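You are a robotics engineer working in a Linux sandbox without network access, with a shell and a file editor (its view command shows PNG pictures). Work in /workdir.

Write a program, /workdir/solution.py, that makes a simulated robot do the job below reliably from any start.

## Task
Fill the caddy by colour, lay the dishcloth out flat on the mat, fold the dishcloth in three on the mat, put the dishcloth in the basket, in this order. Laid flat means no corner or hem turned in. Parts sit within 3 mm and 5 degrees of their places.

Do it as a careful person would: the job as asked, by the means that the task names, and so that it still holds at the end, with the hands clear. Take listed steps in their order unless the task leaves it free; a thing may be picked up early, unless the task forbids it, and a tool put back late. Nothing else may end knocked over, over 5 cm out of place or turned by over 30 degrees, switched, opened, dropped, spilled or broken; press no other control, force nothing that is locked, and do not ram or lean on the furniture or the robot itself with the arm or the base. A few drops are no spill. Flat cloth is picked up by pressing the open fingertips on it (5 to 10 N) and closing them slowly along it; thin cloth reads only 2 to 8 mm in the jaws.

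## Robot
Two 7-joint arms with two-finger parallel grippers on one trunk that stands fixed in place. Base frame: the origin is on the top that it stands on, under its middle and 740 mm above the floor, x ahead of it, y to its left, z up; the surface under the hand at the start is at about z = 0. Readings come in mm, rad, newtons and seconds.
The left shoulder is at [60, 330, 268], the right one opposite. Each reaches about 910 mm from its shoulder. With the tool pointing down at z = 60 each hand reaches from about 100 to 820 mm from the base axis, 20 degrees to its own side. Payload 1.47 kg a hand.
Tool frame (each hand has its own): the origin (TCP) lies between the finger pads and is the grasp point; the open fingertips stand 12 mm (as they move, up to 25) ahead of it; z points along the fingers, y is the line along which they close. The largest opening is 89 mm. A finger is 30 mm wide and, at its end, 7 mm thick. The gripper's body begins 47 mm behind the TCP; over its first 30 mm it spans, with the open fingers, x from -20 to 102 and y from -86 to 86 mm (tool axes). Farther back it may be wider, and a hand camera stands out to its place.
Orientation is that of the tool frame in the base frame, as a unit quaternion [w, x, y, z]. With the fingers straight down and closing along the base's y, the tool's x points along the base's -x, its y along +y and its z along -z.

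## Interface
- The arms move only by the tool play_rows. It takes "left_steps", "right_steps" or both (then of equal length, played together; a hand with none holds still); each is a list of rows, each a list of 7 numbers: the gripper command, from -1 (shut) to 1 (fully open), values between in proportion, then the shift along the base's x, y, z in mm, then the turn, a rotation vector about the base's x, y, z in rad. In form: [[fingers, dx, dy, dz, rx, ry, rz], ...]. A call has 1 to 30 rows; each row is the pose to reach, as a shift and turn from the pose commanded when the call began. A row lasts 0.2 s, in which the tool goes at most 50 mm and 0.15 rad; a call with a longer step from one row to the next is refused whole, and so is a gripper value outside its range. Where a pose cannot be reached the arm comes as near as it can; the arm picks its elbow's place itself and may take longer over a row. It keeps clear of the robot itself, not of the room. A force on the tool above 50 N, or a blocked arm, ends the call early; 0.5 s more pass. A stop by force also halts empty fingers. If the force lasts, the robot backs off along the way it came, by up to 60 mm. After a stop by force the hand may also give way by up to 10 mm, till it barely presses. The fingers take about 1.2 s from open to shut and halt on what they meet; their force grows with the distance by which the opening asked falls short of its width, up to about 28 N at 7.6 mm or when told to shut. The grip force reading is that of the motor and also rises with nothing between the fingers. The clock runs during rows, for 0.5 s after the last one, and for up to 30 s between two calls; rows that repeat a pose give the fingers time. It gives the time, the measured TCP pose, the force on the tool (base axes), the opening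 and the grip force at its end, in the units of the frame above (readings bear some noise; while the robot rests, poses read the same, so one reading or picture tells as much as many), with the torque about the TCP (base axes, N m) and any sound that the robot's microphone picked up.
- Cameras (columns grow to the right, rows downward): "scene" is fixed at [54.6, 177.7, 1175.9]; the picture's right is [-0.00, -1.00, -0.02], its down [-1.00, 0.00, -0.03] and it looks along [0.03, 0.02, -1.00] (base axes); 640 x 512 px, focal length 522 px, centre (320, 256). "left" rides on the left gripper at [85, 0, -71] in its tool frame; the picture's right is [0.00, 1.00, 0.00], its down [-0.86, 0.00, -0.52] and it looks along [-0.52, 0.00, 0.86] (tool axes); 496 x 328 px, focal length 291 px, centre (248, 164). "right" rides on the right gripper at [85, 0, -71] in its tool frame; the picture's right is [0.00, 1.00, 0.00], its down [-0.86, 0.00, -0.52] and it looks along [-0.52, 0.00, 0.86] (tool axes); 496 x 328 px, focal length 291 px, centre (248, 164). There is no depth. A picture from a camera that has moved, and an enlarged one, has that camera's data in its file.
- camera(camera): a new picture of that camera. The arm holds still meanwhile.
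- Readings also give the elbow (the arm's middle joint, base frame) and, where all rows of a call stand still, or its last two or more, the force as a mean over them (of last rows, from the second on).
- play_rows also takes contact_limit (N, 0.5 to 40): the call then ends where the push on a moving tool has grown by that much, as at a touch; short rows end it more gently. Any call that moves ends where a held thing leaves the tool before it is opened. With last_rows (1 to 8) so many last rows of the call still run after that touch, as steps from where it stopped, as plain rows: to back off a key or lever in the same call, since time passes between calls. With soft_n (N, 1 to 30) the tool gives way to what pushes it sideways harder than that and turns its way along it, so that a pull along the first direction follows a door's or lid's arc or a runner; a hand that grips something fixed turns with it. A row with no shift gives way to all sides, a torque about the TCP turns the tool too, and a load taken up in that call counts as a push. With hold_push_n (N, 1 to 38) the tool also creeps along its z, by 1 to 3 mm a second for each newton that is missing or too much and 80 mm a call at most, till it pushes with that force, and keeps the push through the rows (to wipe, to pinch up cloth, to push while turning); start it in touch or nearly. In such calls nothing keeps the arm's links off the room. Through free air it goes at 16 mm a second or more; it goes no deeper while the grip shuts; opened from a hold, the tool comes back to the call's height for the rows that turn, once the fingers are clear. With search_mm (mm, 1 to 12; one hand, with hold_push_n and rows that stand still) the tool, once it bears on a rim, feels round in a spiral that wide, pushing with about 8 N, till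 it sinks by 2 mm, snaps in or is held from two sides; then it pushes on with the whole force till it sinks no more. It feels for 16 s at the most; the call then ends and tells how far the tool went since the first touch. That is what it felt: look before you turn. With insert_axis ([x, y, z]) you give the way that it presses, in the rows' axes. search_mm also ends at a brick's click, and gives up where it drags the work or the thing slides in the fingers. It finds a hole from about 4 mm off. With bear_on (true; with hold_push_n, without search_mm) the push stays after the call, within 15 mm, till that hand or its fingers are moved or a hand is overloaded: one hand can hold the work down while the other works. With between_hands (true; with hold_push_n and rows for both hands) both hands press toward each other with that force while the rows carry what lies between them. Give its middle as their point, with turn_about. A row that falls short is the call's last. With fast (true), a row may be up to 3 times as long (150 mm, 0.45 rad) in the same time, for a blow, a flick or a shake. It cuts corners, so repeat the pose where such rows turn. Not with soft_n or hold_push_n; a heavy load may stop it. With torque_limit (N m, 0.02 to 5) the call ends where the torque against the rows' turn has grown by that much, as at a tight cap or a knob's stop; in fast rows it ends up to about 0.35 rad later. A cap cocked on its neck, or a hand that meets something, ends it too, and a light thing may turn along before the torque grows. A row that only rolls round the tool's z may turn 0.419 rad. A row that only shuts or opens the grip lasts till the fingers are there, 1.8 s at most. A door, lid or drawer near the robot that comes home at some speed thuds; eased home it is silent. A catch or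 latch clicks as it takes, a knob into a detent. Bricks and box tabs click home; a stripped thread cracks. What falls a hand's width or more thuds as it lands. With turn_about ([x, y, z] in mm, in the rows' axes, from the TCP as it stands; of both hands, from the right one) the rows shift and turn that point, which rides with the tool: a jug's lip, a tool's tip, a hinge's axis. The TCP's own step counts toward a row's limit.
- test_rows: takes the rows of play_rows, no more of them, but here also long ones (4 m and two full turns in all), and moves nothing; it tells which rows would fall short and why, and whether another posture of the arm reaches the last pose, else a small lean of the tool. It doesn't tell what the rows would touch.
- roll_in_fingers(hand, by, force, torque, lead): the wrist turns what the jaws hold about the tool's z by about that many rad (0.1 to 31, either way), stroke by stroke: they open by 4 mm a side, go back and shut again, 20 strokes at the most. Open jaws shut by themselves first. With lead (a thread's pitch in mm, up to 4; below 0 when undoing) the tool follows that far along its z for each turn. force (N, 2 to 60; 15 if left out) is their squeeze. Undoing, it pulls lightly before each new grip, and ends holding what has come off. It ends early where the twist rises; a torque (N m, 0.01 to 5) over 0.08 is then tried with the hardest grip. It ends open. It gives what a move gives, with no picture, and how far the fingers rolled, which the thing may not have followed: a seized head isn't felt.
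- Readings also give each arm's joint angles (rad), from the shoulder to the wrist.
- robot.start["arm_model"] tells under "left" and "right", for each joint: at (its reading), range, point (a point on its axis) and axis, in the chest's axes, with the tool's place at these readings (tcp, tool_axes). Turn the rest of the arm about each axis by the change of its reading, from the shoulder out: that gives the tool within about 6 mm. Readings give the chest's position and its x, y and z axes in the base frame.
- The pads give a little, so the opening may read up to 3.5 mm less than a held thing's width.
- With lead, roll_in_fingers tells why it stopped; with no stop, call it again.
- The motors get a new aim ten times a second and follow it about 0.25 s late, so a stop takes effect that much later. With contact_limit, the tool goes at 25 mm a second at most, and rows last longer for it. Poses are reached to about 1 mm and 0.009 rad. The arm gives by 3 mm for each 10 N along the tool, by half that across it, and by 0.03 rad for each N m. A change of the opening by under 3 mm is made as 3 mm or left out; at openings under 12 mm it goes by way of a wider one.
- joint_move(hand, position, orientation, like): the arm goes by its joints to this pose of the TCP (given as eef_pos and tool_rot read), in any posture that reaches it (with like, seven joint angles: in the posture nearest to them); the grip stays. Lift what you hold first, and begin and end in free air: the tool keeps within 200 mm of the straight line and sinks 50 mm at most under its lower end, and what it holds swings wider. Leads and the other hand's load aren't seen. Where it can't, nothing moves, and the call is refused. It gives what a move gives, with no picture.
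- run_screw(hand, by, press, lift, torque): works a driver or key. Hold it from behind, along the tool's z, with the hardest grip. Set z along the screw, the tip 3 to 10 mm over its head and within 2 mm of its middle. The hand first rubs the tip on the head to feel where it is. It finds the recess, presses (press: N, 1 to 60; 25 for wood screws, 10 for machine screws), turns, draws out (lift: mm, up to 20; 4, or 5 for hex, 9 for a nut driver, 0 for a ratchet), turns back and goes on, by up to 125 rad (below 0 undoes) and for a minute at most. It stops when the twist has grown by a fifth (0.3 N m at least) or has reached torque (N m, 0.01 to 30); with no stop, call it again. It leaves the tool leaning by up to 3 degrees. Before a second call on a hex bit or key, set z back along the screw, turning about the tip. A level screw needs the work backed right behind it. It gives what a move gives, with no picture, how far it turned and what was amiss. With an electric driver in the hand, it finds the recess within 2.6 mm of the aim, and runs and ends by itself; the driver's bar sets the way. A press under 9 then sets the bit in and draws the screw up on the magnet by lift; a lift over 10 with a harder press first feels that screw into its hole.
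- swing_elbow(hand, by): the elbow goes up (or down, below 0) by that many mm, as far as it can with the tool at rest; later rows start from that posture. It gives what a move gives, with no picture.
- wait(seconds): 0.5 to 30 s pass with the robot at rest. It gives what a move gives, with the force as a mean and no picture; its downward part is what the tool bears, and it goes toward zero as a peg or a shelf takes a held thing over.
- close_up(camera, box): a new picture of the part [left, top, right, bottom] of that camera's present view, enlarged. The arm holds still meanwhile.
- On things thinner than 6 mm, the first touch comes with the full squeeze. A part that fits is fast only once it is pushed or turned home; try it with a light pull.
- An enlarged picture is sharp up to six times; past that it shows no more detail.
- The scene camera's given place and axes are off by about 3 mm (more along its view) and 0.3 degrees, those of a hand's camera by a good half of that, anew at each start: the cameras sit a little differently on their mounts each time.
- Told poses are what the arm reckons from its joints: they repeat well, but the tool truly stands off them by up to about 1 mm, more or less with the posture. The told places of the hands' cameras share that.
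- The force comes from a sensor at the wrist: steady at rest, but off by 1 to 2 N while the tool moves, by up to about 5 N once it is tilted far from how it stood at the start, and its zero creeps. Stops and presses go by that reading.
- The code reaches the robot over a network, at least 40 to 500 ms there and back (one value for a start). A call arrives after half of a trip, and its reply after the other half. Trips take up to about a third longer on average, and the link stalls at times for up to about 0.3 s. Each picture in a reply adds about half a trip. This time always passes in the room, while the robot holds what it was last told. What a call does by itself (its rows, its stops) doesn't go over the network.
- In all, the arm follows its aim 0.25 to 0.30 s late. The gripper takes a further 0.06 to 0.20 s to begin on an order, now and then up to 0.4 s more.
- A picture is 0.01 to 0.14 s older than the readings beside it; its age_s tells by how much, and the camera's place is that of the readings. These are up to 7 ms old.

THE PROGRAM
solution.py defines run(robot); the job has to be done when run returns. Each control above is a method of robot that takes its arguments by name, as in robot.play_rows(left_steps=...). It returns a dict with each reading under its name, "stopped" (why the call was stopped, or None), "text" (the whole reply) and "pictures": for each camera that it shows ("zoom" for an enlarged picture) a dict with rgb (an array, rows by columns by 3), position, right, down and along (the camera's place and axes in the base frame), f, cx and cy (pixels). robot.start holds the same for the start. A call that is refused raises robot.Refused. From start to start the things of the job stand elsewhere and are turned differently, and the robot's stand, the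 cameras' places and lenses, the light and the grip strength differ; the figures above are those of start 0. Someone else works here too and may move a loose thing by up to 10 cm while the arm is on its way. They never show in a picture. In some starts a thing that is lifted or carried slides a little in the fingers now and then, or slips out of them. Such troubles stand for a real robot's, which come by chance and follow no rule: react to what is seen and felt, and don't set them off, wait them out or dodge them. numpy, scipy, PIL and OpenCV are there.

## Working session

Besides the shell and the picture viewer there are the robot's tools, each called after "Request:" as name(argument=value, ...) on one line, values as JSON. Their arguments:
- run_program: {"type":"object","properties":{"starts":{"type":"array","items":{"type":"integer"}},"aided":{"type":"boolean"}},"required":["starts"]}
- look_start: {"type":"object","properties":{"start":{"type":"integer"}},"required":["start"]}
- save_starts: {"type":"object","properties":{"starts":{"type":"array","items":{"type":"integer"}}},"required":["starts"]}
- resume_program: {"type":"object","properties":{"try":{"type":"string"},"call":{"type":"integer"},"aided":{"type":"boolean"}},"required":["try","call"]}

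Start 0 reads:
time: 0.0
left_eef_pos: [398.6, 451.4, 320.3]
left_tool_rot: [0.0, 0.0, 1.0, 0.0]
left_contact_force: [0.0, 0.0, 0.0]
left_ft_torque: [0.0, 0.0, 0.0]
left_finger_gap: 88.9
left_grip_force: 0.1
left_joint angles: [-1.019, -0.485, 0.531, 2.166, 0.243, 1.408, 2.56]
left_elbow: [31.9, 234.0, 547.8]
right_eef_pos: [386.4, 62.6, 350.5]
right_tool_rot: [0.0, 0.0, 1.0, 0.0]
right_contact_force: [0.0, 0.0, 0.0]
right_ft_torque: [0.0, 0.0, 0.0]
right_finger_gap: 88.9
right_grip_force: 0.1
right_joint angles: [0.339, 0.14, 0.593, 1.548, -0.079, 1.478, -2.206]
right_elbow: [129.0, -275.0, 552.0]
chest position: [0.3, 0.0, 268.1]
chest axes: [[1.0, -0.0002, 0.0], [0.0002, 1.0, 0.0], [0.0, 0.0, 1.0]]
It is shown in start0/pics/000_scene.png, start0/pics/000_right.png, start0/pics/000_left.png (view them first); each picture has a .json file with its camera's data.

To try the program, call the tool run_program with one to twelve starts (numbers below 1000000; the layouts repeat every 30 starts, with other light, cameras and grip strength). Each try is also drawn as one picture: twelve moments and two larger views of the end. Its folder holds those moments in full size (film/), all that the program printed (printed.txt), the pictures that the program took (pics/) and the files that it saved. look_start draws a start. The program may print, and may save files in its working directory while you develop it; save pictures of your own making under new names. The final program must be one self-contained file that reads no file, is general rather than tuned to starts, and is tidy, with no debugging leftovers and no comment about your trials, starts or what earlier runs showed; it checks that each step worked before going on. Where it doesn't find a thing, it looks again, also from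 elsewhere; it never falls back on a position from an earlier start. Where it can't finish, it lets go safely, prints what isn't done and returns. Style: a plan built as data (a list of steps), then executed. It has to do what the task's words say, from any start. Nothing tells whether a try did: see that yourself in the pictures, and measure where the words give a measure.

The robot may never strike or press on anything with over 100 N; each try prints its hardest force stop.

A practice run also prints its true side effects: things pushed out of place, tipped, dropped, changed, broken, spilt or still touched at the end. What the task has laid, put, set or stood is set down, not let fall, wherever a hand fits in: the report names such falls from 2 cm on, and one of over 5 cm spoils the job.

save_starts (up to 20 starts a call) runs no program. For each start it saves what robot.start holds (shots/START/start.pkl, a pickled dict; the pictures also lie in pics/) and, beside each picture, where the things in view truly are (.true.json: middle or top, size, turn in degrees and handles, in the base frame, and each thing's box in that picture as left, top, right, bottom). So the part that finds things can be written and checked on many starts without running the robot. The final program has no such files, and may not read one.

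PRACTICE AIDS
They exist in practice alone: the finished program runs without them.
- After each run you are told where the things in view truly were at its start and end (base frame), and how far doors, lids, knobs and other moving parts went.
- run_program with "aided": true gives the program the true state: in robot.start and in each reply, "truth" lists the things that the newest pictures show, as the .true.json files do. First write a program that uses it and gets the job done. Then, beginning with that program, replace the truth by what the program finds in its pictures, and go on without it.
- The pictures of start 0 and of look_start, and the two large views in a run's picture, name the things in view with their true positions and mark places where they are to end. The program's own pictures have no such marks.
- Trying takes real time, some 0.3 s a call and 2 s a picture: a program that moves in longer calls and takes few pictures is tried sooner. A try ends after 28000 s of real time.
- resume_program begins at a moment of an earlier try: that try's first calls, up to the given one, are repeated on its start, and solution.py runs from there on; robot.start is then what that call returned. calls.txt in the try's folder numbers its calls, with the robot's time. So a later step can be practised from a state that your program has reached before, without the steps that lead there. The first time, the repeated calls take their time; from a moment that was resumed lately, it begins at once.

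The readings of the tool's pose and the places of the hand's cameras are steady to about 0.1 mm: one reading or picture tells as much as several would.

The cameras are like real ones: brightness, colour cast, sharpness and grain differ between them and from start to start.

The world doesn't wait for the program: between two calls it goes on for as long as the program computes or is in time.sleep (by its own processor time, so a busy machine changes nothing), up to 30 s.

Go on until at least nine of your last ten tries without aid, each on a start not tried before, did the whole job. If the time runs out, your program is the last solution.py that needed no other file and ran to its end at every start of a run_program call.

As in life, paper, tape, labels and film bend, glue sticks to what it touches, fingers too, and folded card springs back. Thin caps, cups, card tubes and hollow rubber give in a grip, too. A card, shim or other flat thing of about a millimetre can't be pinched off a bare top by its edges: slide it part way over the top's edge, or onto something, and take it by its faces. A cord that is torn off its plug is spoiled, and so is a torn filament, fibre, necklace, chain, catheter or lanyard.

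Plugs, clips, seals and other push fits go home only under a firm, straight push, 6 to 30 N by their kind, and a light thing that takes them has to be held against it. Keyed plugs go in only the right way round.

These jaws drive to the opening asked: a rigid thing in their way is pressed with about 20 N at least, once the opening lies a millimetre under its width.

```bash
cd /workdir; ls -laR . | head -50; nproc; free -g; python3 -c "import numpy, scipy, cv2, PIL; print(numpy.__version__, scipy.__version__, cv2.__version__, PIL.__version__)"; cat start0/pics/*.json
```

```text
.:
total 16
drwxr-xr-x  4 agent agent 4096 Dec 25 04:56 .
drwxr-xr-x 22 root  root  4096 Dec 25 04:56 ..
drwxr-xr-x  2 agent agent 4096 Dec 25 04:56 pics
drwxr-xr-x  3 agent agent 4096 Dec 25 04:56 start0

./pics:
total 8
drwxr-xr-x 2 agent agent 4096 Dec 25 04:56 .
drwxr-xr-x 4 agent agent 4096 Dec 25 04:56 ..

./start0:
total 12
drwxr-xr-x 3 agent agent 4096 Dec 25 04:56 .
drwxr-xr-x 4 agent agent 4096 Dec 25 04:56 ..
drwxr-xr-x 2 agent agent 4096 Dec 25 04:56 pics

./start0/pics:
total 880
drwxr-xr-x 2 agent agent   4096 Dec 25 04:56 .
drwxr-xr-x 3 agent agent   4096 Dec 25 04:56 ..
-rw-r--r-- 1 agent agent    192 Jan  1  1970 000_left.json
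-rw-r--r-- 1 agent agent 236877 Jan  1  1970 000_left.png
-rw-r--r-- 1 agent agent    189 Jan  1  1970 000_right.json
-rw-r--r-- 1 agent agent 238901 Jan  1  1970 000_right.png
-rw-r--r-- 1 agent agent    199 Jan  1  1970 000_scene.json
-rw-r--r-- 1 agent agent 399958 Jan  1  1970 000_scene.png
2
               total        used        free      shared  buff/cache   available
Mem:               3           0           3           0           0           3
Swap:              0           0           0
2.3.5 1.16.1 4.12.0 12.3.0
{"position": [314.7, 450.7, 391.4], "right": [-0.0003, 1.0, 0.0001], "down": [0.8567, 0.0003, 0.5158], "along": [0.5158, 0.0003, -0.8567], "f": 291.2, "cx": 248.0, "cy": 164.0, "age_s": 0.028}{"position": [300.9, 63.0, 420.9], "right": [-0.0002, 1.0, -0.0001], "down": [0.8564, 0.0003, 0.5164], "along": [0.5164, -0.0, -0.8564], "f": 291.2, "cx": 248.0, "cy": 164.0, "age_s": 0.04}{"position": [54.6, 177.7, 1175.9], "right": [-0.0002, -0.9998, -0.0213], "down": [-0.9996, 0.0008, -0.0265], "along": [0.0265, 0.0213, -0.9994], "f": 521.9, "cx": 320.0, "cy": 256.0, "age_s": 0.023}
```

View /workdir/start0/pics/000_scene.png

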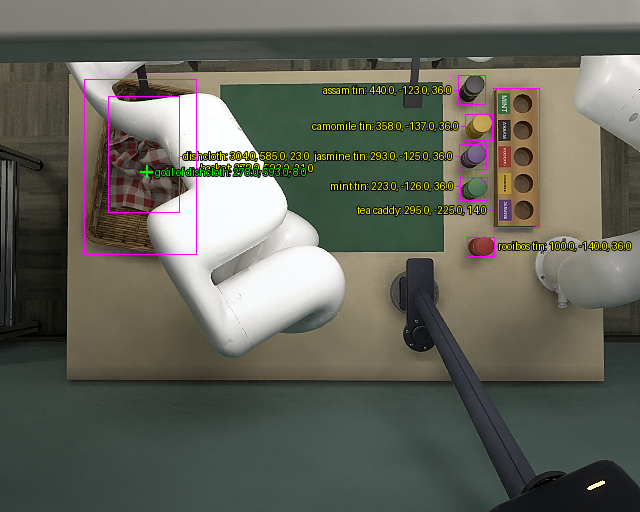

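View /workdir/start0/pics/000_right.png

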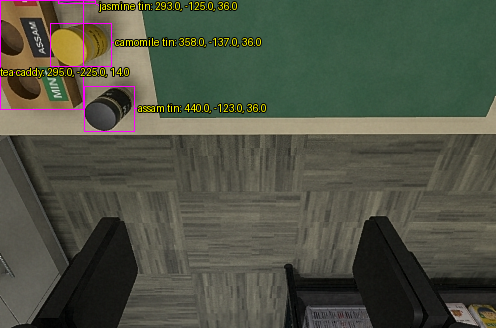

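View /workdir/start0/pics/000_left.png

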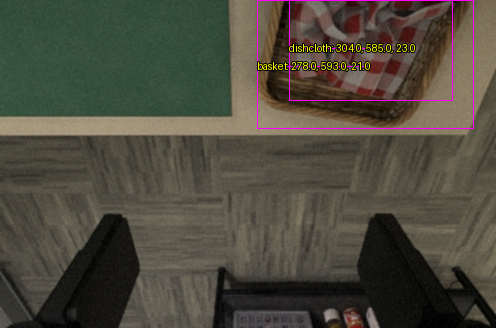

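Request:
save_starts(starts=[0,1,2,3,4,5,6,7,8,9,10,11,12,13,14,15,16,17,18,19])

```text
shots/0: start.pkl, pics/000_scene.true.json, pics/000_right.true.json, pics/000_left.true.json
shots/1: start.pkl, pics/000_scene.true.json, pics/000_right.true.json, pics/000_left.true.json
shots/2: start.pkl, pics/000_scene.true.json, pics/000_right.true.json, pics/000_left.true.json
shots/3: start.pkl, pics/000_scene.true.json, pics/000_right.true.json, pics/000_left.true.json
shots/4: start.pkl, pics/000_scene.true.json, pics/000_right.true.json, pics/000_left.true.json
shots/5: start.pkl, pics/000_scene.true.json, pics/000_right.true.json, pics/000_left.true.json
shots/6: start.pkl, pics/000_scene.true.json, pics/000_right.true.json, pics/000_left.true.json
shots/7: start.pkl, pics/000_scene.true.json, pics/000_right.true.json, pics/000_left.true.json
shots/8: start.pkl, pics/000_scene.true.json, pics/000_right.true.json, pics/000_left.true.json
shots/9: start.pkl, pics/000_scene.true.json, pics/000_right.true.json, pics/000_left.true.json
shots/10: start.pkl, pics/000_scene.true.json, pics/000_right.true.json, pics/000_left.true.json
shots/11: start.pkl, pics/000_scene.true.json, pics/000_right.true.json, pics/000_left.true.json
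shots/12: start.pkl, pics/000_scene.true.json, pics/000_right.true.json, pics/000_left.true.json
shots/13: start.pkl, pics/000_scene.true.json, pics/000_right.true.json, pics/000_left.true.json
shots/14: start.pkl, pics/000_scene.true.json, pics/000_right.true.json, pics/000_left.true.json
shots/15: start.pkl, pics/000_scene.true.json, pics/000_right.true.json, pics/000_left.true.json
shots/16: start.pkl, pics/000_scene.true.json, pics/000_right.true.json, pics/000_left.true.json
shots/17: start.pkl, pics/000_scene.true.json, pics/000_right.true.json, pics/000_left.true.json
shots/18: start.pkl, pics/000_scene.true.json, pics/000_right.true.json, pics/000_left.true.json
shots/19: start.pkl, pics/000_scene.true.json, pics/000_right.true.json, pics/000_left.true.json
```

```bash
cd /workdir; ls shots/0 shots/0/pics; cat shots/0/pics/000_scene.true.json; echo; python3 -c "
import pickle
s=pickle.load(open('shots/0/start.pkl','rb'))
for k,v in s.items():
    if k=='pictures':
        for c,p in v.items(): print(c,{a:(b if a!='rgb' else b.shape) for a,b in p.items()})
    else: print(k,repr(v))
"
```

```text
shots/0:
pics
start.pkl

shots/0/pics:
000_left.json
000_left.png
000_left.true.json
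000_right.json
000_right.png
000_right.true.json
000_scene.json
000_scene.png
000_scene.true.json
{"time_s": 0.0, "things": [{"name": "mint tin", "centre": [223.0, -126.0, 36.0], "size": [40.0, 40.0, 72.0], "yaw": 129.0, "tilt": 0, "foot_top_z": [0.0, 72.0], "box": [460, 177, 487, 200]}, {"name": "assam tin", "centre": [440.0, -123.0, 36.0], "size": [40.0, 40.0, 72.0], "yaw": 40.0, "tilt": 0, "foot_top_z": [0.0, 72.0], "box": [458, 75, 485, 104]}, {"name": "rooibos tin", "centre": [100.0, -140.0, 36.0], "size": [40.0, 40.0, 72.0], "yaw": 160.0, "tilt": 0, "foot_top_z": [0.0, 72.0], "box": [467, 237, 494, 256]}, {"name": "camomile tin", "centre": [358.0, -137.0, 36.0], "size": [40.0, 40.0, 72.0], "yaw": 84.0, "tilt": 0, "foot_top_z": [0.0, 72.0], "box": [465, 114, 492, 140]}, {"name": "jasmine tin", "centre": [293.0, -125.0, 36.0], "size": [40.0, 40.0, 72.0], "yaw": 100.0, "tilt": 0, "foot_top_z": [0.0, 72.0], "box": [459, 144, 486, 169]}, {"name": "dishcloth", "centre": [304.0, 585.0, 23.0], "corners": [[444.0, 644.0, 9.0], [193.0, 675.0, 9.0], [164.0, 529.0, 9.0], [412.0, 515.0, 13.0]], "top_z": 54.0, "own_corners": [[164.0, 529.0, 9.0], [412.0, 515.0, 13.0], [444.0, 644.0, 9.0], [193.0, 675.0, 9.0]], "lies_open": 0.32, "box": [108, 96, 179, 212]}, {"name": "mat", "top": [280.0, 180.0, 3.0], "size": [500.0, 380.0], "yaw": 90.0}, {"name": "cloth basket", "top": [278.0, 593.0, 8.0], "size": [176.0, 336.0], "yaw": 80.0}, {"name": "basket", "centre": [278.0, 593.0, 21.0], "size": [210.0, 370.0, 42.0], "yaw": 80.0, "tilt": 0, "foot_top_z": [0.0, 42.0], "box": [84, 79, 196, 254]}, {"name": "tea caddy", "centre": [295.0, -225.0, 14.0], "size": [88.0, 300.0, 28.0], "yaw": 90.0, "tilt": 0, "foot_top_z": [0.0, 28.0], "box": [493, 88, 539, 227]}]}
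stopped None
text 'time: 0.0\nleft_eef_pos: [398.6, 451.4, 320.3]\nleft_tool_rot: [0.0, 0.0, 1.0, 0.0]\nleft_contact_force: [0.0, 0.0, 0.0]\nleft_ft_torque: [0.0, 0.0, 0.0]\nleft_finger_gap: 88.9\nleft_grip_force: 0.1\nleft_joint angles: [-1.019, -0.485, 0.531, 2.166, 0.243, 1.408, 2.56]\nleft_elbow: [31.9, 234.0, 547.8]\nright_eef_pos: [386.4, 62.6, 350.5]\nright_tool_rot: [0.0, 0.0, 1.0, 0.0]\nright_contact_force: [0.0, 0.0, 0.0]\nright_ft_torque: [0.0, 0.0, 0.0]\nright_finger_gap: 88.9\nright_grip_force: 0.1\nright_joint angles: [0.339, 0.14, 0.593, 1.548, -0.079, 1.478, -2.206]\nright_elbow: [129.0, -275.0, 552.0]\nchest position: [0.3, 0.0, 268.1]\nchest axes: [[1.0, -0.0002, 0.0], [0.0002, 1.0, 0.0], [0.0, 0.0, 1.0]]'
time 0.0
left_eef_pos [398.6, 451.4, 320.3]
left_tool_rot [0.0, 0.0, 1.0, 0.0]
left_contact_force [0.0, 0.0, 0.0]
left_ft_torque [0.0, 0.0, 0.0]
left_finger_gap 88.9
left_grip_force 0.1
left_joint angles [-1.019, -0.485, 0.531, 2.166, 0.243, 1.408, 2.56]
left_elbow [31.9, 234.0, 547.8]
right_eef_pos [386.4, 62.6, 350.5]
right_tool_rot [0.0, 0.0, 1.0, 0.0]
right_contact_force [0.0, 0.0, 0.0]
right_ft_torque [0.0, 0.0, 0.0]
right_finger_gap 88.9
right_grip_force 0.1
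right_joint angles [0.339, 0.14, 0.593, 1.548, -0.079, 1.478, -2.206]
right_elbow [129.0, -275.0, 552.0]
chest position [0.3, 0.0, 268.1]
chest axes [[1.0, -0.0002, 0.0], [0.0002, 1.0, 0.0], [0.0, 0.0, 1.0]]
scene {'position': array([  54.6,  177.7, 1175.9]), 'right': array([-2.000e-04, -9.998e-01, -2.130e-02]), 'down': array([-9.996e-01,  8.000e-04, -2.650e-02]), 'along': array([ 0.0265,  0.0213, -0.9994]), 'f': 521.9, 'cx': 320.0, 'cy': 256.0, 'age_s': 0.023, 'rgb': (512, 640, 3)}
right {'position': array([300.9,  63. , 420.9]), 'right': array([-2.e-04,  1.e+00, -1.e-04]), 'down': array([8.564e-01, 3.000e-04, 5.164e-01]), 'along': array([ 0.5164, -0.    , -0.8564]), 'f': 291.2, 'cx': 248.0, 'cy': 164.0, 'age_s': 0.04, 'rgb': (328, 496, 3)}
left {'position': array([314.7, 450.7, 391.4]), 'right': array([-3.e-04,  1.e+00,  1.e-04]), 'down': array([8.567e-01, 3.000e-04, 5.158e-01]), 'along': array([ 5.158e-01,  3.000e-04, -8.567e-01]), 'f': 291.2, 'cx': 248.0, 'cy': 164.0, 'age_s': 0.028, 'rgb': (328, 496, 3)}
arm_model {'left': {'at': [-1.0184, -0.4859, 0.53041, 2.16543, 0.2419, 1.40866, 2.56127], 'range': [[-3.05433, 3.05433], [-2.02458, 2.05949], [-3.05433, 3.05433], [-0.05236, 3.15905], [-3.05433, 3.05433], [-1.65806, 3.10669], [-3.05433, 3.05433]], 'point': [[60.0, 330.0, 0.0], [60.0, 330.0, 0.0], [-11.8, 213.5, 259.1], [31.8, 233.7, 280.3], [334.9, 410.0, 299.1], [334.9, 410.0, 299.1], [398.5, 451.6, 202.1]], 'axis': [[0.0, 0.0, -1.0], [-0.8513, 0.5247, 0.0], [0.245, 0.3975, -0.8843], [-0.4996, 0.8334, 0.2362], [-0.8255, -0.5407, 0.1617], [-0.5479, 0.8365, -0.0002], [0.0002, 0.0003, 1.0]], 'slides': [False, False, False, False, False, False, False], 'tcp': [398.5, 451.6, 52.3], 'tool_axes': [[-1.0, 0.0005, 0.0002], [0.0005, 1.0, -0.0003], [-0.0002, -0.0003, -1.0]]},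 'right': {'at': [0.33807, 0.13945, 0.59341, 1.54863, -0.07889, 1.4776, -2.20662], 'range': [[-3.05433, 3.05433], [-2.02458, 2.05949], [-3.05433, 3.05433], [-0.05236, 3.15905], [-3.05433, 3.05433], [-1.65806, 3.10669], [-3.05433, 3.05433]], 'point': [[60.0, -330.0, 0.0], [60.0, -330.0, 0.0], [98.4, -316.5, 290.2], [129.3, -274.5, 284.1], [341.1, 2.0, 329.1], [341.1, 2.0, 329.1], [386.4, 63.0, 232.1]], 'axis': [[0.0, 0.0, 1.0], [-0.3317, 0.9434, 0.0], [0.1311, 0.0461, 0.9903], [-0.7975, 0.5983, 0.0777], [0.5917, 0.8007, -0.0932], [-0.8043, 0.5943, -0.0007], [0.0005, -0.0006, -1.0]], 'slides': [False, False, False, False, False, False, False], 'tcp': [386.4, 62.9, 82.3], 'tool_axes': [[-1.0, 0.0005, -0.0005], [0.0005, 1.0, -0.0006], [0.0005, -0.0006, -1.0]]}}
```

Request:
save_starts(starts=[20,21,22,23,24,25,26,27,28,29])

```text
shots/20: start.pkl, pics/000_scene.true.json, pics/000_right.true.json, pics/000_left.true.json
shots/21: start.pkl, pics/000_scene.true.json, pics/000_right.true.json, pics/000_left.true.json
shots/22: start.pkl, pics/000_scene.true.json, pics/000_right.true.json, pics/000_left.true.json
shots/23: start.pkl, pics/000_scene.true.json, pics/000_right.true.json, pics/000_left.true.json
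shots/24: start.pkl, pics/000_scene.true.json, pics/000_right.true.json, pics/000_left.true.json
shots/25: start.pkl, pics/000_scene.true.json, pics/000_right.true.json, pics/000_left.true.json
shots/26: start.pkl, pics/000_scene.true.json, pics/000_right.true.json, pics/000_left.true.json
shots/27: start.pkl, pics/000_scene.true.json, pics/000_right.true.json, pics/000_left.true.json
shots/28: start.pkl, pics/000_scene.true.json, pics/000_right.true.json, pics/000_left.true.json
shots/29: start.pkl, pics/000_scene.true.json, pics/000_right.true.json, pics/000_left.true.json
```

```bash
cd /workdir; mkdir -p dev; cat > dev/mont.py <<'E'
import pickle,numpy as np,cv2,json
for b in range(3):
    ims=[]
    for i in range(b*10,b*10+10):
        s=pickle.load(open(f'shots/{i}/start.pkl','rb'))
        im=s['pictures']['scene']['rgb'][30:400].copy()
        cv2.putText(im,str(i),(5,20),0,0.7,(255,0,0),2)
        ims.append(im)
    ims+= [np.zeros_like(ims[0])]*2
    m=np.vstack([np.hstack(ims[r*3:r*3+3]) for r in range(4)])
    cv2.imwrite(f'dev/m{b}.png',m[...,::-1])
for i in range(30):
    t=json.load(open(f'shots/{i}/pics/000_scene.true.json'))
    s=pickle.load(open(f'shots/{i}/start.pkl','rb'))
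    print(i,s['left_eef_pos'],s['right_eef_pos'],s['pictures']['scene']['position'],s['pictures']['scene']['f'], s['chest position'])
    print('   ', ' | '.join(f"{x['name']} {x.get('centre',x.get('top'))} {x.get('size','')} {x.get('yaw','')}".replace('.0','') for x in t['things']))
E
python3 dev/mont.py
```

```text
0 [398.6, 451.4, 320.3] [386.4, 62.6, 350.5] [  54.6  177.7 1175.9] 521.9 [0.3, 0.0, 268.1]
    mint tin [223, -126, 36] [40, 40, 72] 129 | assam tin [440, -123, 36] [40, 40, 72] 40 | rooibos tin [100, -140, 36] [40, 40, 72] 160 | camomile tin [358, -137, 36] [40, 40, 72] 84 | jasmine tin [293, -125, 36] [40, 40, 72] 100 | dishcloth [304, 585, 23]   | mat [280, 180, 3] [500, 380] 90 | cloth basket [278, 593, 8] [176, 336] 80 | basket [278, 593, 21] [210, 370, 42] 80 | tea caddy [295, -225, 14] [88, 300, 28] 90
1 [395.3, 503.8, 279.8] [387.0, 60.4, 306.8] [  -6.6  299.6 1152.6] 514.4 [0.2, -0.0, 267.9]
    mint tin [225, -135, 36] [40, 40, 72] 129 | assam tin [433, -124, 36] [40, 40, 72] 53 | rooibos tin [91, -122, 36] [40, 40, 72] 154 | camomile tin [355, -127, 36] [40, 40, 72] 84 | jasmine tin [290, -114, 36] [40, 40, 72] 96 | dishcloth [280, 585, 23]   | mat [280, 180, 3] [500, 380] 90 | cloth basket [254, 589, 8] [176, 336] 87 | basket [254, 589, 21] [210, 370, 42] 87 | tea caddy [295, -225, 14] [88, 300, 28] 90
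2 [422.3, 481.8, 280.6] [455.1, 82.0, 268.6] [ -44.5  448.7 1484.5] 703.4 [-0.0, -0.0, 268.0]
    mint tin [222, -125, 36] [40, 40, 72] 125 | assam tin [437, -134, 36] [40, 40, 72] 47 | rooibos tin [99, -135, 36] [40, 40, 72] 158 | camomile tin [365, -145, 36] [40, 40, 72] 90 | jasmine tin [291, -129, 36] [40, 40, 72] 105 | dishcloth [264, 593, 23]   | cloth basket [237, 595, 8] [176, 336] 92 | basket [237, 595, 21] [210, 370, 42] 92 | tea caddy [295, -225, 14] [88, 300, 28] 90
3 [379.2, 516.5, 310.0] [386.0, 66.3, 331.3] [  23.1  393.3 1148.6] 442.9 [0.0, 0.2, 267.9]
    mint tin [222, -125, 36] [40, 40, 72] 125 | assam tin [451, -119, 36] [40, 40, 72] 44 | rooibos tin [102, -137, 36] [40, 40, 72] 159 | camomile tin [365, -124, 36] [40, 40, 72] 72 | jasmine tin [294, -116, 36] [40, 40, 72] 90 | dishcloth [298, 605, 23]   | mat [280, 180, 3] [500, 380] 90 | cloth basket [271, 607, 8] [176, 336] 93 | basket [271, 607, 21] [210, 370, 42] 93 | tea caddy [295, -225, 14] [88, 300, 28] 90
4 [439.0, 493.1, 337.7] [462.5, 15.1, 311.8] [ 315.8  249.1 1147.1] 481.8 [-0.1, 0.2, 268.2]
    mint tin [225, -129, 36] [40, 40, 72] 122 | assam tin [441, -131, 36] [40, 40, 72] 35 | rooibos tin [132, -139, 36] [40, 40, 72] 164 | camomile tin [373, -130, 36] [40, 40, 72] 74 | jasmine tin [311, -120, 36] [40, 40, 72] 96 | dishcloth [286, 562, 23]   | mat [280, 180, 3] [500, 380] 90 | cloth basket [260, 565, 8] [176, 336] 91 | basket [260, 565, 21] [210, 370, 42] 91 | tea caddy [295, -225, 14] [88, 300, 28] 90
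5 [414.2, 489.0, 247.6] [461.6, 33.9, 296.8] [ 279.2   44.8 1174.9] 502.4 [0.0, -0.1, 268.1]
    mint tin [222, -122, 36] [40, 40, 72] 128 | assam tin [435, -123, 36] [40, 40, 72] 44 | rooibos tin [113, -135, 36] [40, 40, 72] 165 | camomile tin [361, -123, 36] [40, 40, 72] 69 | jasmine tin [288, -120, 36] [40, 40, 72] 89 | dishcloth [225, 587, 23]   | mat [280, 180, 3] [500, 380] 90 | cloth basket [198, 589, 8] [176, 336] 92 | basket [198, 589, 21] [210, 370, 42] 92 | tea caddy [295, -225, 14] [88, 300, 28] 90
6 [398.2, 516.0, 348.1] [386.4, 61.1, 307.4] [ -33.   445.  1155.8] 405.6 [-0.1, -0.1, 268.2]
    mint tin [222, -125, 36] [40, 40, 72] 125 | assam tin [445, -128, 36] [40, 40, 72] 51 | rooibos tin [139, -134, 36] [40, 40, 72] 157 | camomile tin [369, -125, 36] [40, 40, 72] 65 | jasmine tin [293, -134, 36] [40, 40, 72] 101 | dishcloth [253, 607, 23]   | cloth basket [227, 602, 8] [176, 336] 106 | basket [227, 602, 21] [210, 370, 42] 106 | tea caddy [295, -225, 14] [88, 300, 28] 90
7 [395.3, 404.7, 279.7] [461.1, 38.4, 343.9] [ 243.7   69.4 1160.3] 466.8 [-0.0, -0.2, 268.0]
    mint tin [222, -125, 36] [40, 40, 72] 125 | assam tin [440, -130, 36] [40, 40, 72] 47 | rooibos tin [104, -138, 36] [40, 40, 72] -179 | camomile tin [371, -134, 36] [40, 40, 72] 77 | jasmine tin [311, -125, 36] [40, 40, 72] 92 | dishcloth [308, 573, 23]   | mat [280, 180, 3] [500, 380] 90 | cloth basket [282, 579, 8] [176, 336] 84 | basket [282, 579, 21] [210, 370, 42] 84
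8 [359.8, 435.1, 335.1] [461.0, 40.8, 267.8] [ -43.7  434.  1134.9] 487.8 [0.1, 0.3, 267.9]
    mint tin [222, -125, 36] [40, 40, 72] 125 | assam tin [442, -126, 36] [40, 40, 72] 41 | rooibos tin [86, -131, 36] [40, 40, 72] 174 | camomile tin [372, -112, 36] [40, 40, 72] 77 | jasmine tin [290, -141, 36] [40, 40, 72] 104 | dishcloth [271, 586, 23]   | cloth basket [246, 593, 8] [176, 336] 81 | basket [246, 593, 21] [210, 370, 42] 81 | tea caddy [295, -225, 14] [88, 300, 28] 90
9 [325.0, 444.9, 253.6] [389.4, 36.0, 351.5] [ -78.8  297.2 1161. ] 507.9 [-0.1, 0.0, 268.2]
    mint tin [223, -125, 36] [40, 40, 72] 123 | assam tin [440, -116, 36] [40, 40, 72] 53 | rooibos tin [145, -124, 36] [40, 40, 72] 157 | camomile tin [369, -126, 36] [40, 40, 72] 72 | jasmine tin [296, -132, 36] [40, 40, 72] 84 | dishcloth [240, 606, 23]   | mat [280, 180, 3] [500, 380] 90 | cloth basket [214, 606, 8] [176, 336] 97 | basket [214, 606, 21] [210, 370, 42] 97 | tea caddy [295, -225, 14] [88, 300, 28] 90
10 [364.1, 527.9, 318.4] [388.2, 50.1, 328.4] [  16.7  481.3 1151.6] 397.3 [-0.1, -0.1, 268.0]
    mint tin [222, -125, 36] [40, 40, 72] 125 | assam tin [443, -120, 36] [40, 40, 72] 44 | rooibos tin [120, -130, 36] [40, 40, 72] 172 | camomile tin [377, -120, 36] [40, 40, 72] 80 | jasmine tin [302, -130, 36] [40, 40, 72] 90 | dishcloth [197, 582, 23]   | cloth basket [171, 579, 8] [176, 336] 102 | basket [171, 579, 21] [210, 370, 42] 102 | tea caddy [295, -225, 14] [88, 300, 28] 90
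11 [324.8, 488.0, 265.8] [462.9, 12.6, 332.6] [ 260.9  532.8 1105.2] 434.5 [0.0, -0.1, 267.8]
    mint tin [222, -125, 36] [40, 40, 72] 125 | assam tin [443, -120, 36] [40, 40, 72] 47 | rooibos tin [112, -132, 36] [40, 40, 72] -177 | camomile tin [362, -128, 36] [40, 40, 72] 67 | jasmine tin [295, -118, 36] [40, 40, 72] 85 | dishcloth [277, 584, 23]   | mat [280, 180, 3] [500, 380] 90 | cloth basket [250, 586, 8] [176, 336] 92 | basket [250, 586, 21] [210, 370, 42] 92 | tea caddy [295, -225, 14] [88, 300, 28] 90
12 [375.9, 511.2, 334.9] [456.6, 74.3, 279.3] [  13.8  374.7 1184.8] 453.2 [0.0, 0.0, 268.1]
    mint tin [222, -116, 36] [40, 40, 72] 128 | assam tin [433, -128, 36] [40, 40, 72] 52 | rooibos tin [121, -127, 36] [40, 40, 72] 158 | camomile tin [363, -128, 36] [40, 40, 72] 76 | jasmine tin [288, -135, 36] [40, 40, 72] 96 | dishcloth [200, 603, 23]   | mat [280, 180, 3] [500, 380] 90 | cloth basket [173, 601, 8] [176, 336] 100 | basket [173, 601, 21] [210, 370, 42] 100 | tea caddy [295, -225, 14] [88, 300, 28] 90
13 [338.7, 398.3, 340.7] [462.5, 15.0, 335.5] [  25.7  264.6 1152.5] 489.1 [-0.1, -0.1, 268.0]
    mint tin [225, -127, 36] [40, 40, 72] 132 | assam tin [434, -132, 36] [40, 40, 72] 54 | rooibos tin [117, -133, 36] [40, 40, 72] 137 | camomile tin [364, -119, 36] [40, 40, 72] 71 | jasmine tin [293, -125, 36] [40, 40, 72] 100 | dishcloth [293, 566, 23]   | mat [280, 180, 3] [500, 380] 90 | cloth basket [267, 571, 8] [176, 336] 84 | basket [267, 571, 21] [210, 370, 42] 84 | tea caddy [295, -225, 14] [88, 300, 28] 90
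14 [363.6, 535.2, 352.9] [389.1, 48.5, 330.5] [ -26.5  406.7 1153.3] 402.0 [-0.1, -0.2, 268.2]
    mint tin [222, -125, 36] [40, 40, 72] 125 | assam tin [446, -120, 36] [40, 40, 72] 46 | rooibos tin [125, -138, 36] [40, 40, 72] 153 | camomile tin [359, -140, 36] [40, 40, 72] 70 | jasmine tin [295, -125, 36] [40, 40, 72] 101 | dishcloth [201, 572, 23]   | cloth basket [175, 578, 8] [176, 336] 82 | basket [175, 578, 21] [210, 370, 42] 82 | tea caddy [295, -225, 14] [88, 300, 28] 90
15 [388.5, 510.0, 317.9] [387.5, 57.5, 320.8] [ -14.8  283.3 1167.7] 451.6 [-0.1, 0.0, 268.0]
    mint tin [222, -125, 36] [40, 40, 72] 125 | assam tin [442, -123, 36] [40, 40, 72] 57 | rooibos tin [141, -135, 36] [40, 40, 72] 147 | camomile tin [363, -129, 36] [40, 40, 72] 77 | jasmine tin [295, -139, 36] [40, 40, 72] 104 | dishcloth [208, 574, 23]   | mat [280, 180, 3] [500, 380] 90 | cloth basket [181, 574, 8] [176, 336] 95 | basket [181, 574, 21] [210, 370, 42] 95 | tea caddy [295, -225, 14] [88, 300, 28] 90
16 [399.2, 501.8, 290.8] [462.8, 9.4, 319.0] [ -66.1  549.4 1483.7] 538.0 [0.1, -0.0, 268.1]
    mint tin [222, -125, 36] [40, 40, 72] 125 | assam tin [446, -128, 36] [40, 40, 72] 49 | rooibos tin [132, -139, 36] [40, 40, 72] 163 | camomile tin [369, -137, 36] [40, 40, 72] 77 | jasmine tin [294, -133, 36] [40, 40, 72] 73 | dishcloth [242, 603, 23]   | cloth basket [215, 600, 8] [176, 336] 101 | basket [215, 600, 21] [210, 370, 42] 101 | tea caddy [295, -225, 14] [88, 300, 28] 90
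17 [409.5, 492.8, 267.2] [384.8, 71.7, 333.3] [ -71.3  421.3 1115. ] 505.7 [-0.1, -0.1, 267.9]
    mint tin [223, -127, 36] [40, 40, 72] 136 | assam tin [439, -125, 36] [40, 40, 72] 48 | rooibos tin [127, -134, 36] [40, 40, 72] 152 | camomile tin [363, -122, 36] [40, 40, 72] 68 | jasmine tin [296, -131, 36] [40, 40, 72] 100 | dishcloth [311, 600, 23]   | mat [280, 180, 3] [500, 380] 90 | cloth basket [285, 604, 8] [176, 336] 88 | basket [285, 604, 21] [210, 370, 42] 88 | tea caddy [295, -225, 14] [88, 300, 28] 90
18 [412.3, 490.4, 316.0] [461.9, 22.8, 279.3] [ 311.5  -41.6 1140.8] 413.3 [0.2, -0.1, 267.9]
    mint tin [222, -127, 36] [40, 40, 72] 122 | assam tin [447, -129, 36] [40, 40, 72] 49 | rooibos tin [122, -130, 36] [40, 40, 72] 164 | camomile tin [367, -133, 36] [40, 40, 72] 73 | jasmine tin [300, -124, 36] [40, 40, 72] 96 | dishcloth [274, 580, 23]   | mat [280, 180, 3] [500, 380] 90 | cloth basket [248, 584, 8] [176, 336] 88 | basket [248, 584, 21] [210, 370, 42] 88 | tea caddy [295, -225, 14] [88, 300, 28] 90
19 [378.1, 517.7, 321.4] [462.7, 3.2, 283.2] [ 283.4  210.  1178.2] 617.0 [0.1, -0.1, 268.0]
    mint tin [222, -125, 36] [40, 40, 72] 125 | assam tin [438, -137, 36] [40, 40, 72] 52 | rooibos tin [124, -126, 36] [40, 40, 72] 127 | camomile tin [366, -114, 36] [40, 40, 72] 73 | jasmine tin [301, -135, 36] [40, 40, 72] 87 | dishcloth [213, 562, 23]   | mat [280, 180, 3] [500, 380] 90 | cloth basket [186, 562, 8] [176, 336] 94 | basket [186, 562, 21] [210, 370, 42] 94 | tea caddy [295, -225, 14] [88, 300, 28] 90
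20 [398.9, 451.5, 312.2] [462.6, 20.1, 299.5] [ 268.5  412.  1160.9] 479.9 [0.0, -0.1, 267.9]
    mint tin [222, -133, 36] [40, 40, 72] 127 | assam tin [435, -125, 36] [40, 40, 72] 50 | rooibos tin [90, -127, 36] [40, 40, 72] 176 | camomile tin [363, -133, 36] [40, 40, 72] 86 | jasmine tin [294, -112, 36] [40, 40, 72] 103 | dishcloth [264, 590, 23]   | mat [280, 180, 3] [500, 380] 90 | cloth basket [238, 587, 8] [176, 336] 102 | basket [238, 587, 21] [210, 370, 42] 102 | tea caddy [295, -225, 14] [88, 300, 28] 90
21 [434.1, 459.9, 264.7] [390.3, 34.8, 287.7] [ -76.4  490.6 1478.2] 555.4 [-0.1, -0.1, 267.8]
    mint tin [222, -125, 36] [40, 40, 72] 125 | assam tin [441, -137, 36] [40, 40, 72] 47 | rooibos tin [99, -139, 36] [40, 40, 72] 134 | camomile tin [354, -127, 36] [40, 40, 72] 89 | jasmine tin [286, -118, 36] [40, 40, 72] 93 | dishcloth [260, 591, 23]   | cloth basket [234, 596, 8] [176, 336] 85 | basket [234, 596, 21] [210, 370, 42] 85 | tea caddy [295, -225, 14] [88, 300, 28] 90
22 [374.1, 552.7, 352.9] [388.9, 48.6, 282.9] [  72.   555.9 1136.8] 445.4 [-0.2, -0.0, 268.1]
    mint tin [222, -125, 36] [40, 40, 72] 125 | assam tin [449, -129, 36] [40, 40, 72] 51 | rooibos tin [121, -127, 36] [40, 40, 72] 143 | camomile tin [360, -139, 36] [40, 40, 72] 87 | jasmine tin [291, -117, 36] [40, 40, 72] 96 | dishcloth [188, 595, 23]   | cloth basket [162, 600, 8] [176, 336] 85 | tea caddy [295, -225, 14] [88, 300, 28] 90 | basket [162, 600, 21] [210, 370, 42] 85
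23 [344.7, 367.5, 336.5] [388.6, 51.8, 306.5] [ -48.3  125.5 1141.6] 615.6 [-0.1, 0.2, 268.1]
    mint tin [223, -122, 36] [40, 40, 72] 137 | assam tin [440, -132, 36] [40, 40, 72] 51 | rooibos tin [118, -115, 36] [40, 40, 72] 150 | camomile tin [364, -138, 36] [40, 40, 72] 97 | jasmine tin [293, -125, 36] [40, 40, 72] 100 | dishcloth [318, 592, 23]   | mat [280, 180, 3] [500, 380] 90 | cloth basket [291, 594, 8] [176, 336] 91 | basket [291, 594, 21] [210, 370, 42] 91 | tea caddy [295, -225, 14] [88, 300, 28] 90
24 [419.4, 502.7, 340.9] [508.7, 5.8, 276.5] [ 282.5  549.3 1168.9] 480.9 [-0.1, -0.1, 268.1]
    mint tin [222, -125, 36] [40, 40, 72] 125 | assam tin [435, -125, 36] [40, 40, 72] 50 | rooibos tin [132, -128, 36] [40, 40, 72] 146 | camomile tin [364, -133, 36] [40, 40, 72] 67 | jasmine tin [285, -136, 36] [40, 40, 72] 92 | dishcloth [213, 594, 23]   | mat [280, 180, 3] [500, 380] 90 | cloth basket [189, 604, 8] [176, 336] 73 | tea caddy [295, -225, 14] [88, 300, 28] 90 | basket [189, 604, 21] [210, 370, 42] 73
25 [397.4, 503.4, 284.9] [462.5, 8.3, 313.1] [ 316.7  585.  1472.2] 600.9 [0.1, -0.1, 268.1]
    mint tin [222, -127, 36] [40, 40, 72] 125 | assam tin [442, -128, 36] [40, 40, 72] 46 | rooibos tin [132, -128, 36] [40, 40, 72] 144 | camomile tin [357, -139, 36] [40, 40, 72] 85 | jasmine tin [293, -143, 36] [40, 40, 72] 92 | dishcloth [299, 586, 23]   | mat [280, 180, 3] [500, 380] 90 | cloth basket [273, 594, 8] [176, 336] 79 | basket [273, 594, 21] [210, 370, 42] 79 | tea caddy [295, -225, 14] [88, 300, 28] 90
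26 [421.1, 441.5, 276.5] [462.8, 13.4, 346.5] [ 236.5  390.8 1175.3] 407.9 [0.1, -0.1, 267.8]
    mint tin [222, -125, 36] [40, 40, 72] 125 | assam tin [434, -124, 36] [40, 40, 72] 44 | rooibos tin [105, -114, 36] [40, 40, 72] 144 | camomile tin [364, -125, 36] [40, 40, 72] 80 | jasmine tin [290, -140, 36] [40, 40, 72] 95 | dishcloth [297, 609, 23]   | mat [280, 180, 3] [500, 380] 90 | cloth basket [271, 606, 8] [176, 336] 102 | basket [271, 606, 21] [210, 370, 42] 102 | tea caddy [295, -225, 14] [88, 300, 28] 90
27 [377.1, 517.5, 352.5] [461.5, 35.4, 255.1] [ 240.9  525.5 1115.2] 439.7 [-0.0, 0.0, 268.1]
    mint tin [225, -119, 36] [40, 40, 72] 122 | assam tin [443, -136, 36] [40, 40, 72] 59 | rooibos tin [89, -116, 36] [40, 40, 72] 133 | camomile tin [359, -130, 36] [40, 40, 72] 52 | jasmine tin [291, -140, 36] [40, 40, 72] 101 | dishcloth [249, 570, 23]   | mat [280, 180, 3] [500, 380] 90 | cloth basket [223, 576, 8] [176, 336] 83 | basket [223, 576, 21] [210, 370, 42] 83 | tea caddy [295, -225, 14] [88, 300, 28] 90
28 [382.1, 514.3, 343.8] [385.7, 66.7, 293.8] [ -55.2  291.8 1158.1] 487.6 [-0.1, -0.1, 268.1]
    mint tin [222, -125, 36] [40, 40, 72] 125 | assam tin [448, -121, 36] [40, 40, 72] 58 | rooibos tin [116, -122, 36] [40, 40, 72] 146 | camomile tin [361, -136, 36] [40, 40, 72] 70 | jasmine tin [294, -123, 36] [40, 40, 72] 97 | dishcloth [275, 609, 23]   | mat [280, 180, 3] [500, 380] 90 | cloth basket [249, 609, 8] [176, 336] 96 | basket [249, 609, 21] [210, 370, 42] 96 | tea caddy [295, -225, 14] [88, 300, 28] 90
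29 [375.8, 394.9, 344.4] [462.3, 17.0, 301.3] [  59.7  317.6 1155. ] 412.1 [0.0, 0.0, 268.1]
    mint tin [222, -125, 36] [40, 40, 72] 125 | assam tin [434, -120, 36] [40, 40, 72] 44 | rooibos tin [75, -102, 36] [40, 40, 72] 131 | camomile tin [363, -116, 36] [40, 40, 72] 72 | jasmine tin [296, -118, 36] [40, 40, 72] 97 | dishcloth [268, 566, 23]   | cloth basket [241, 566, 8] [176, 336] 96 | basket [241, 566, 21] [210, 370, 42] 96 | tea caddy [295, -225, 14] [88, 300, 28] 90
```

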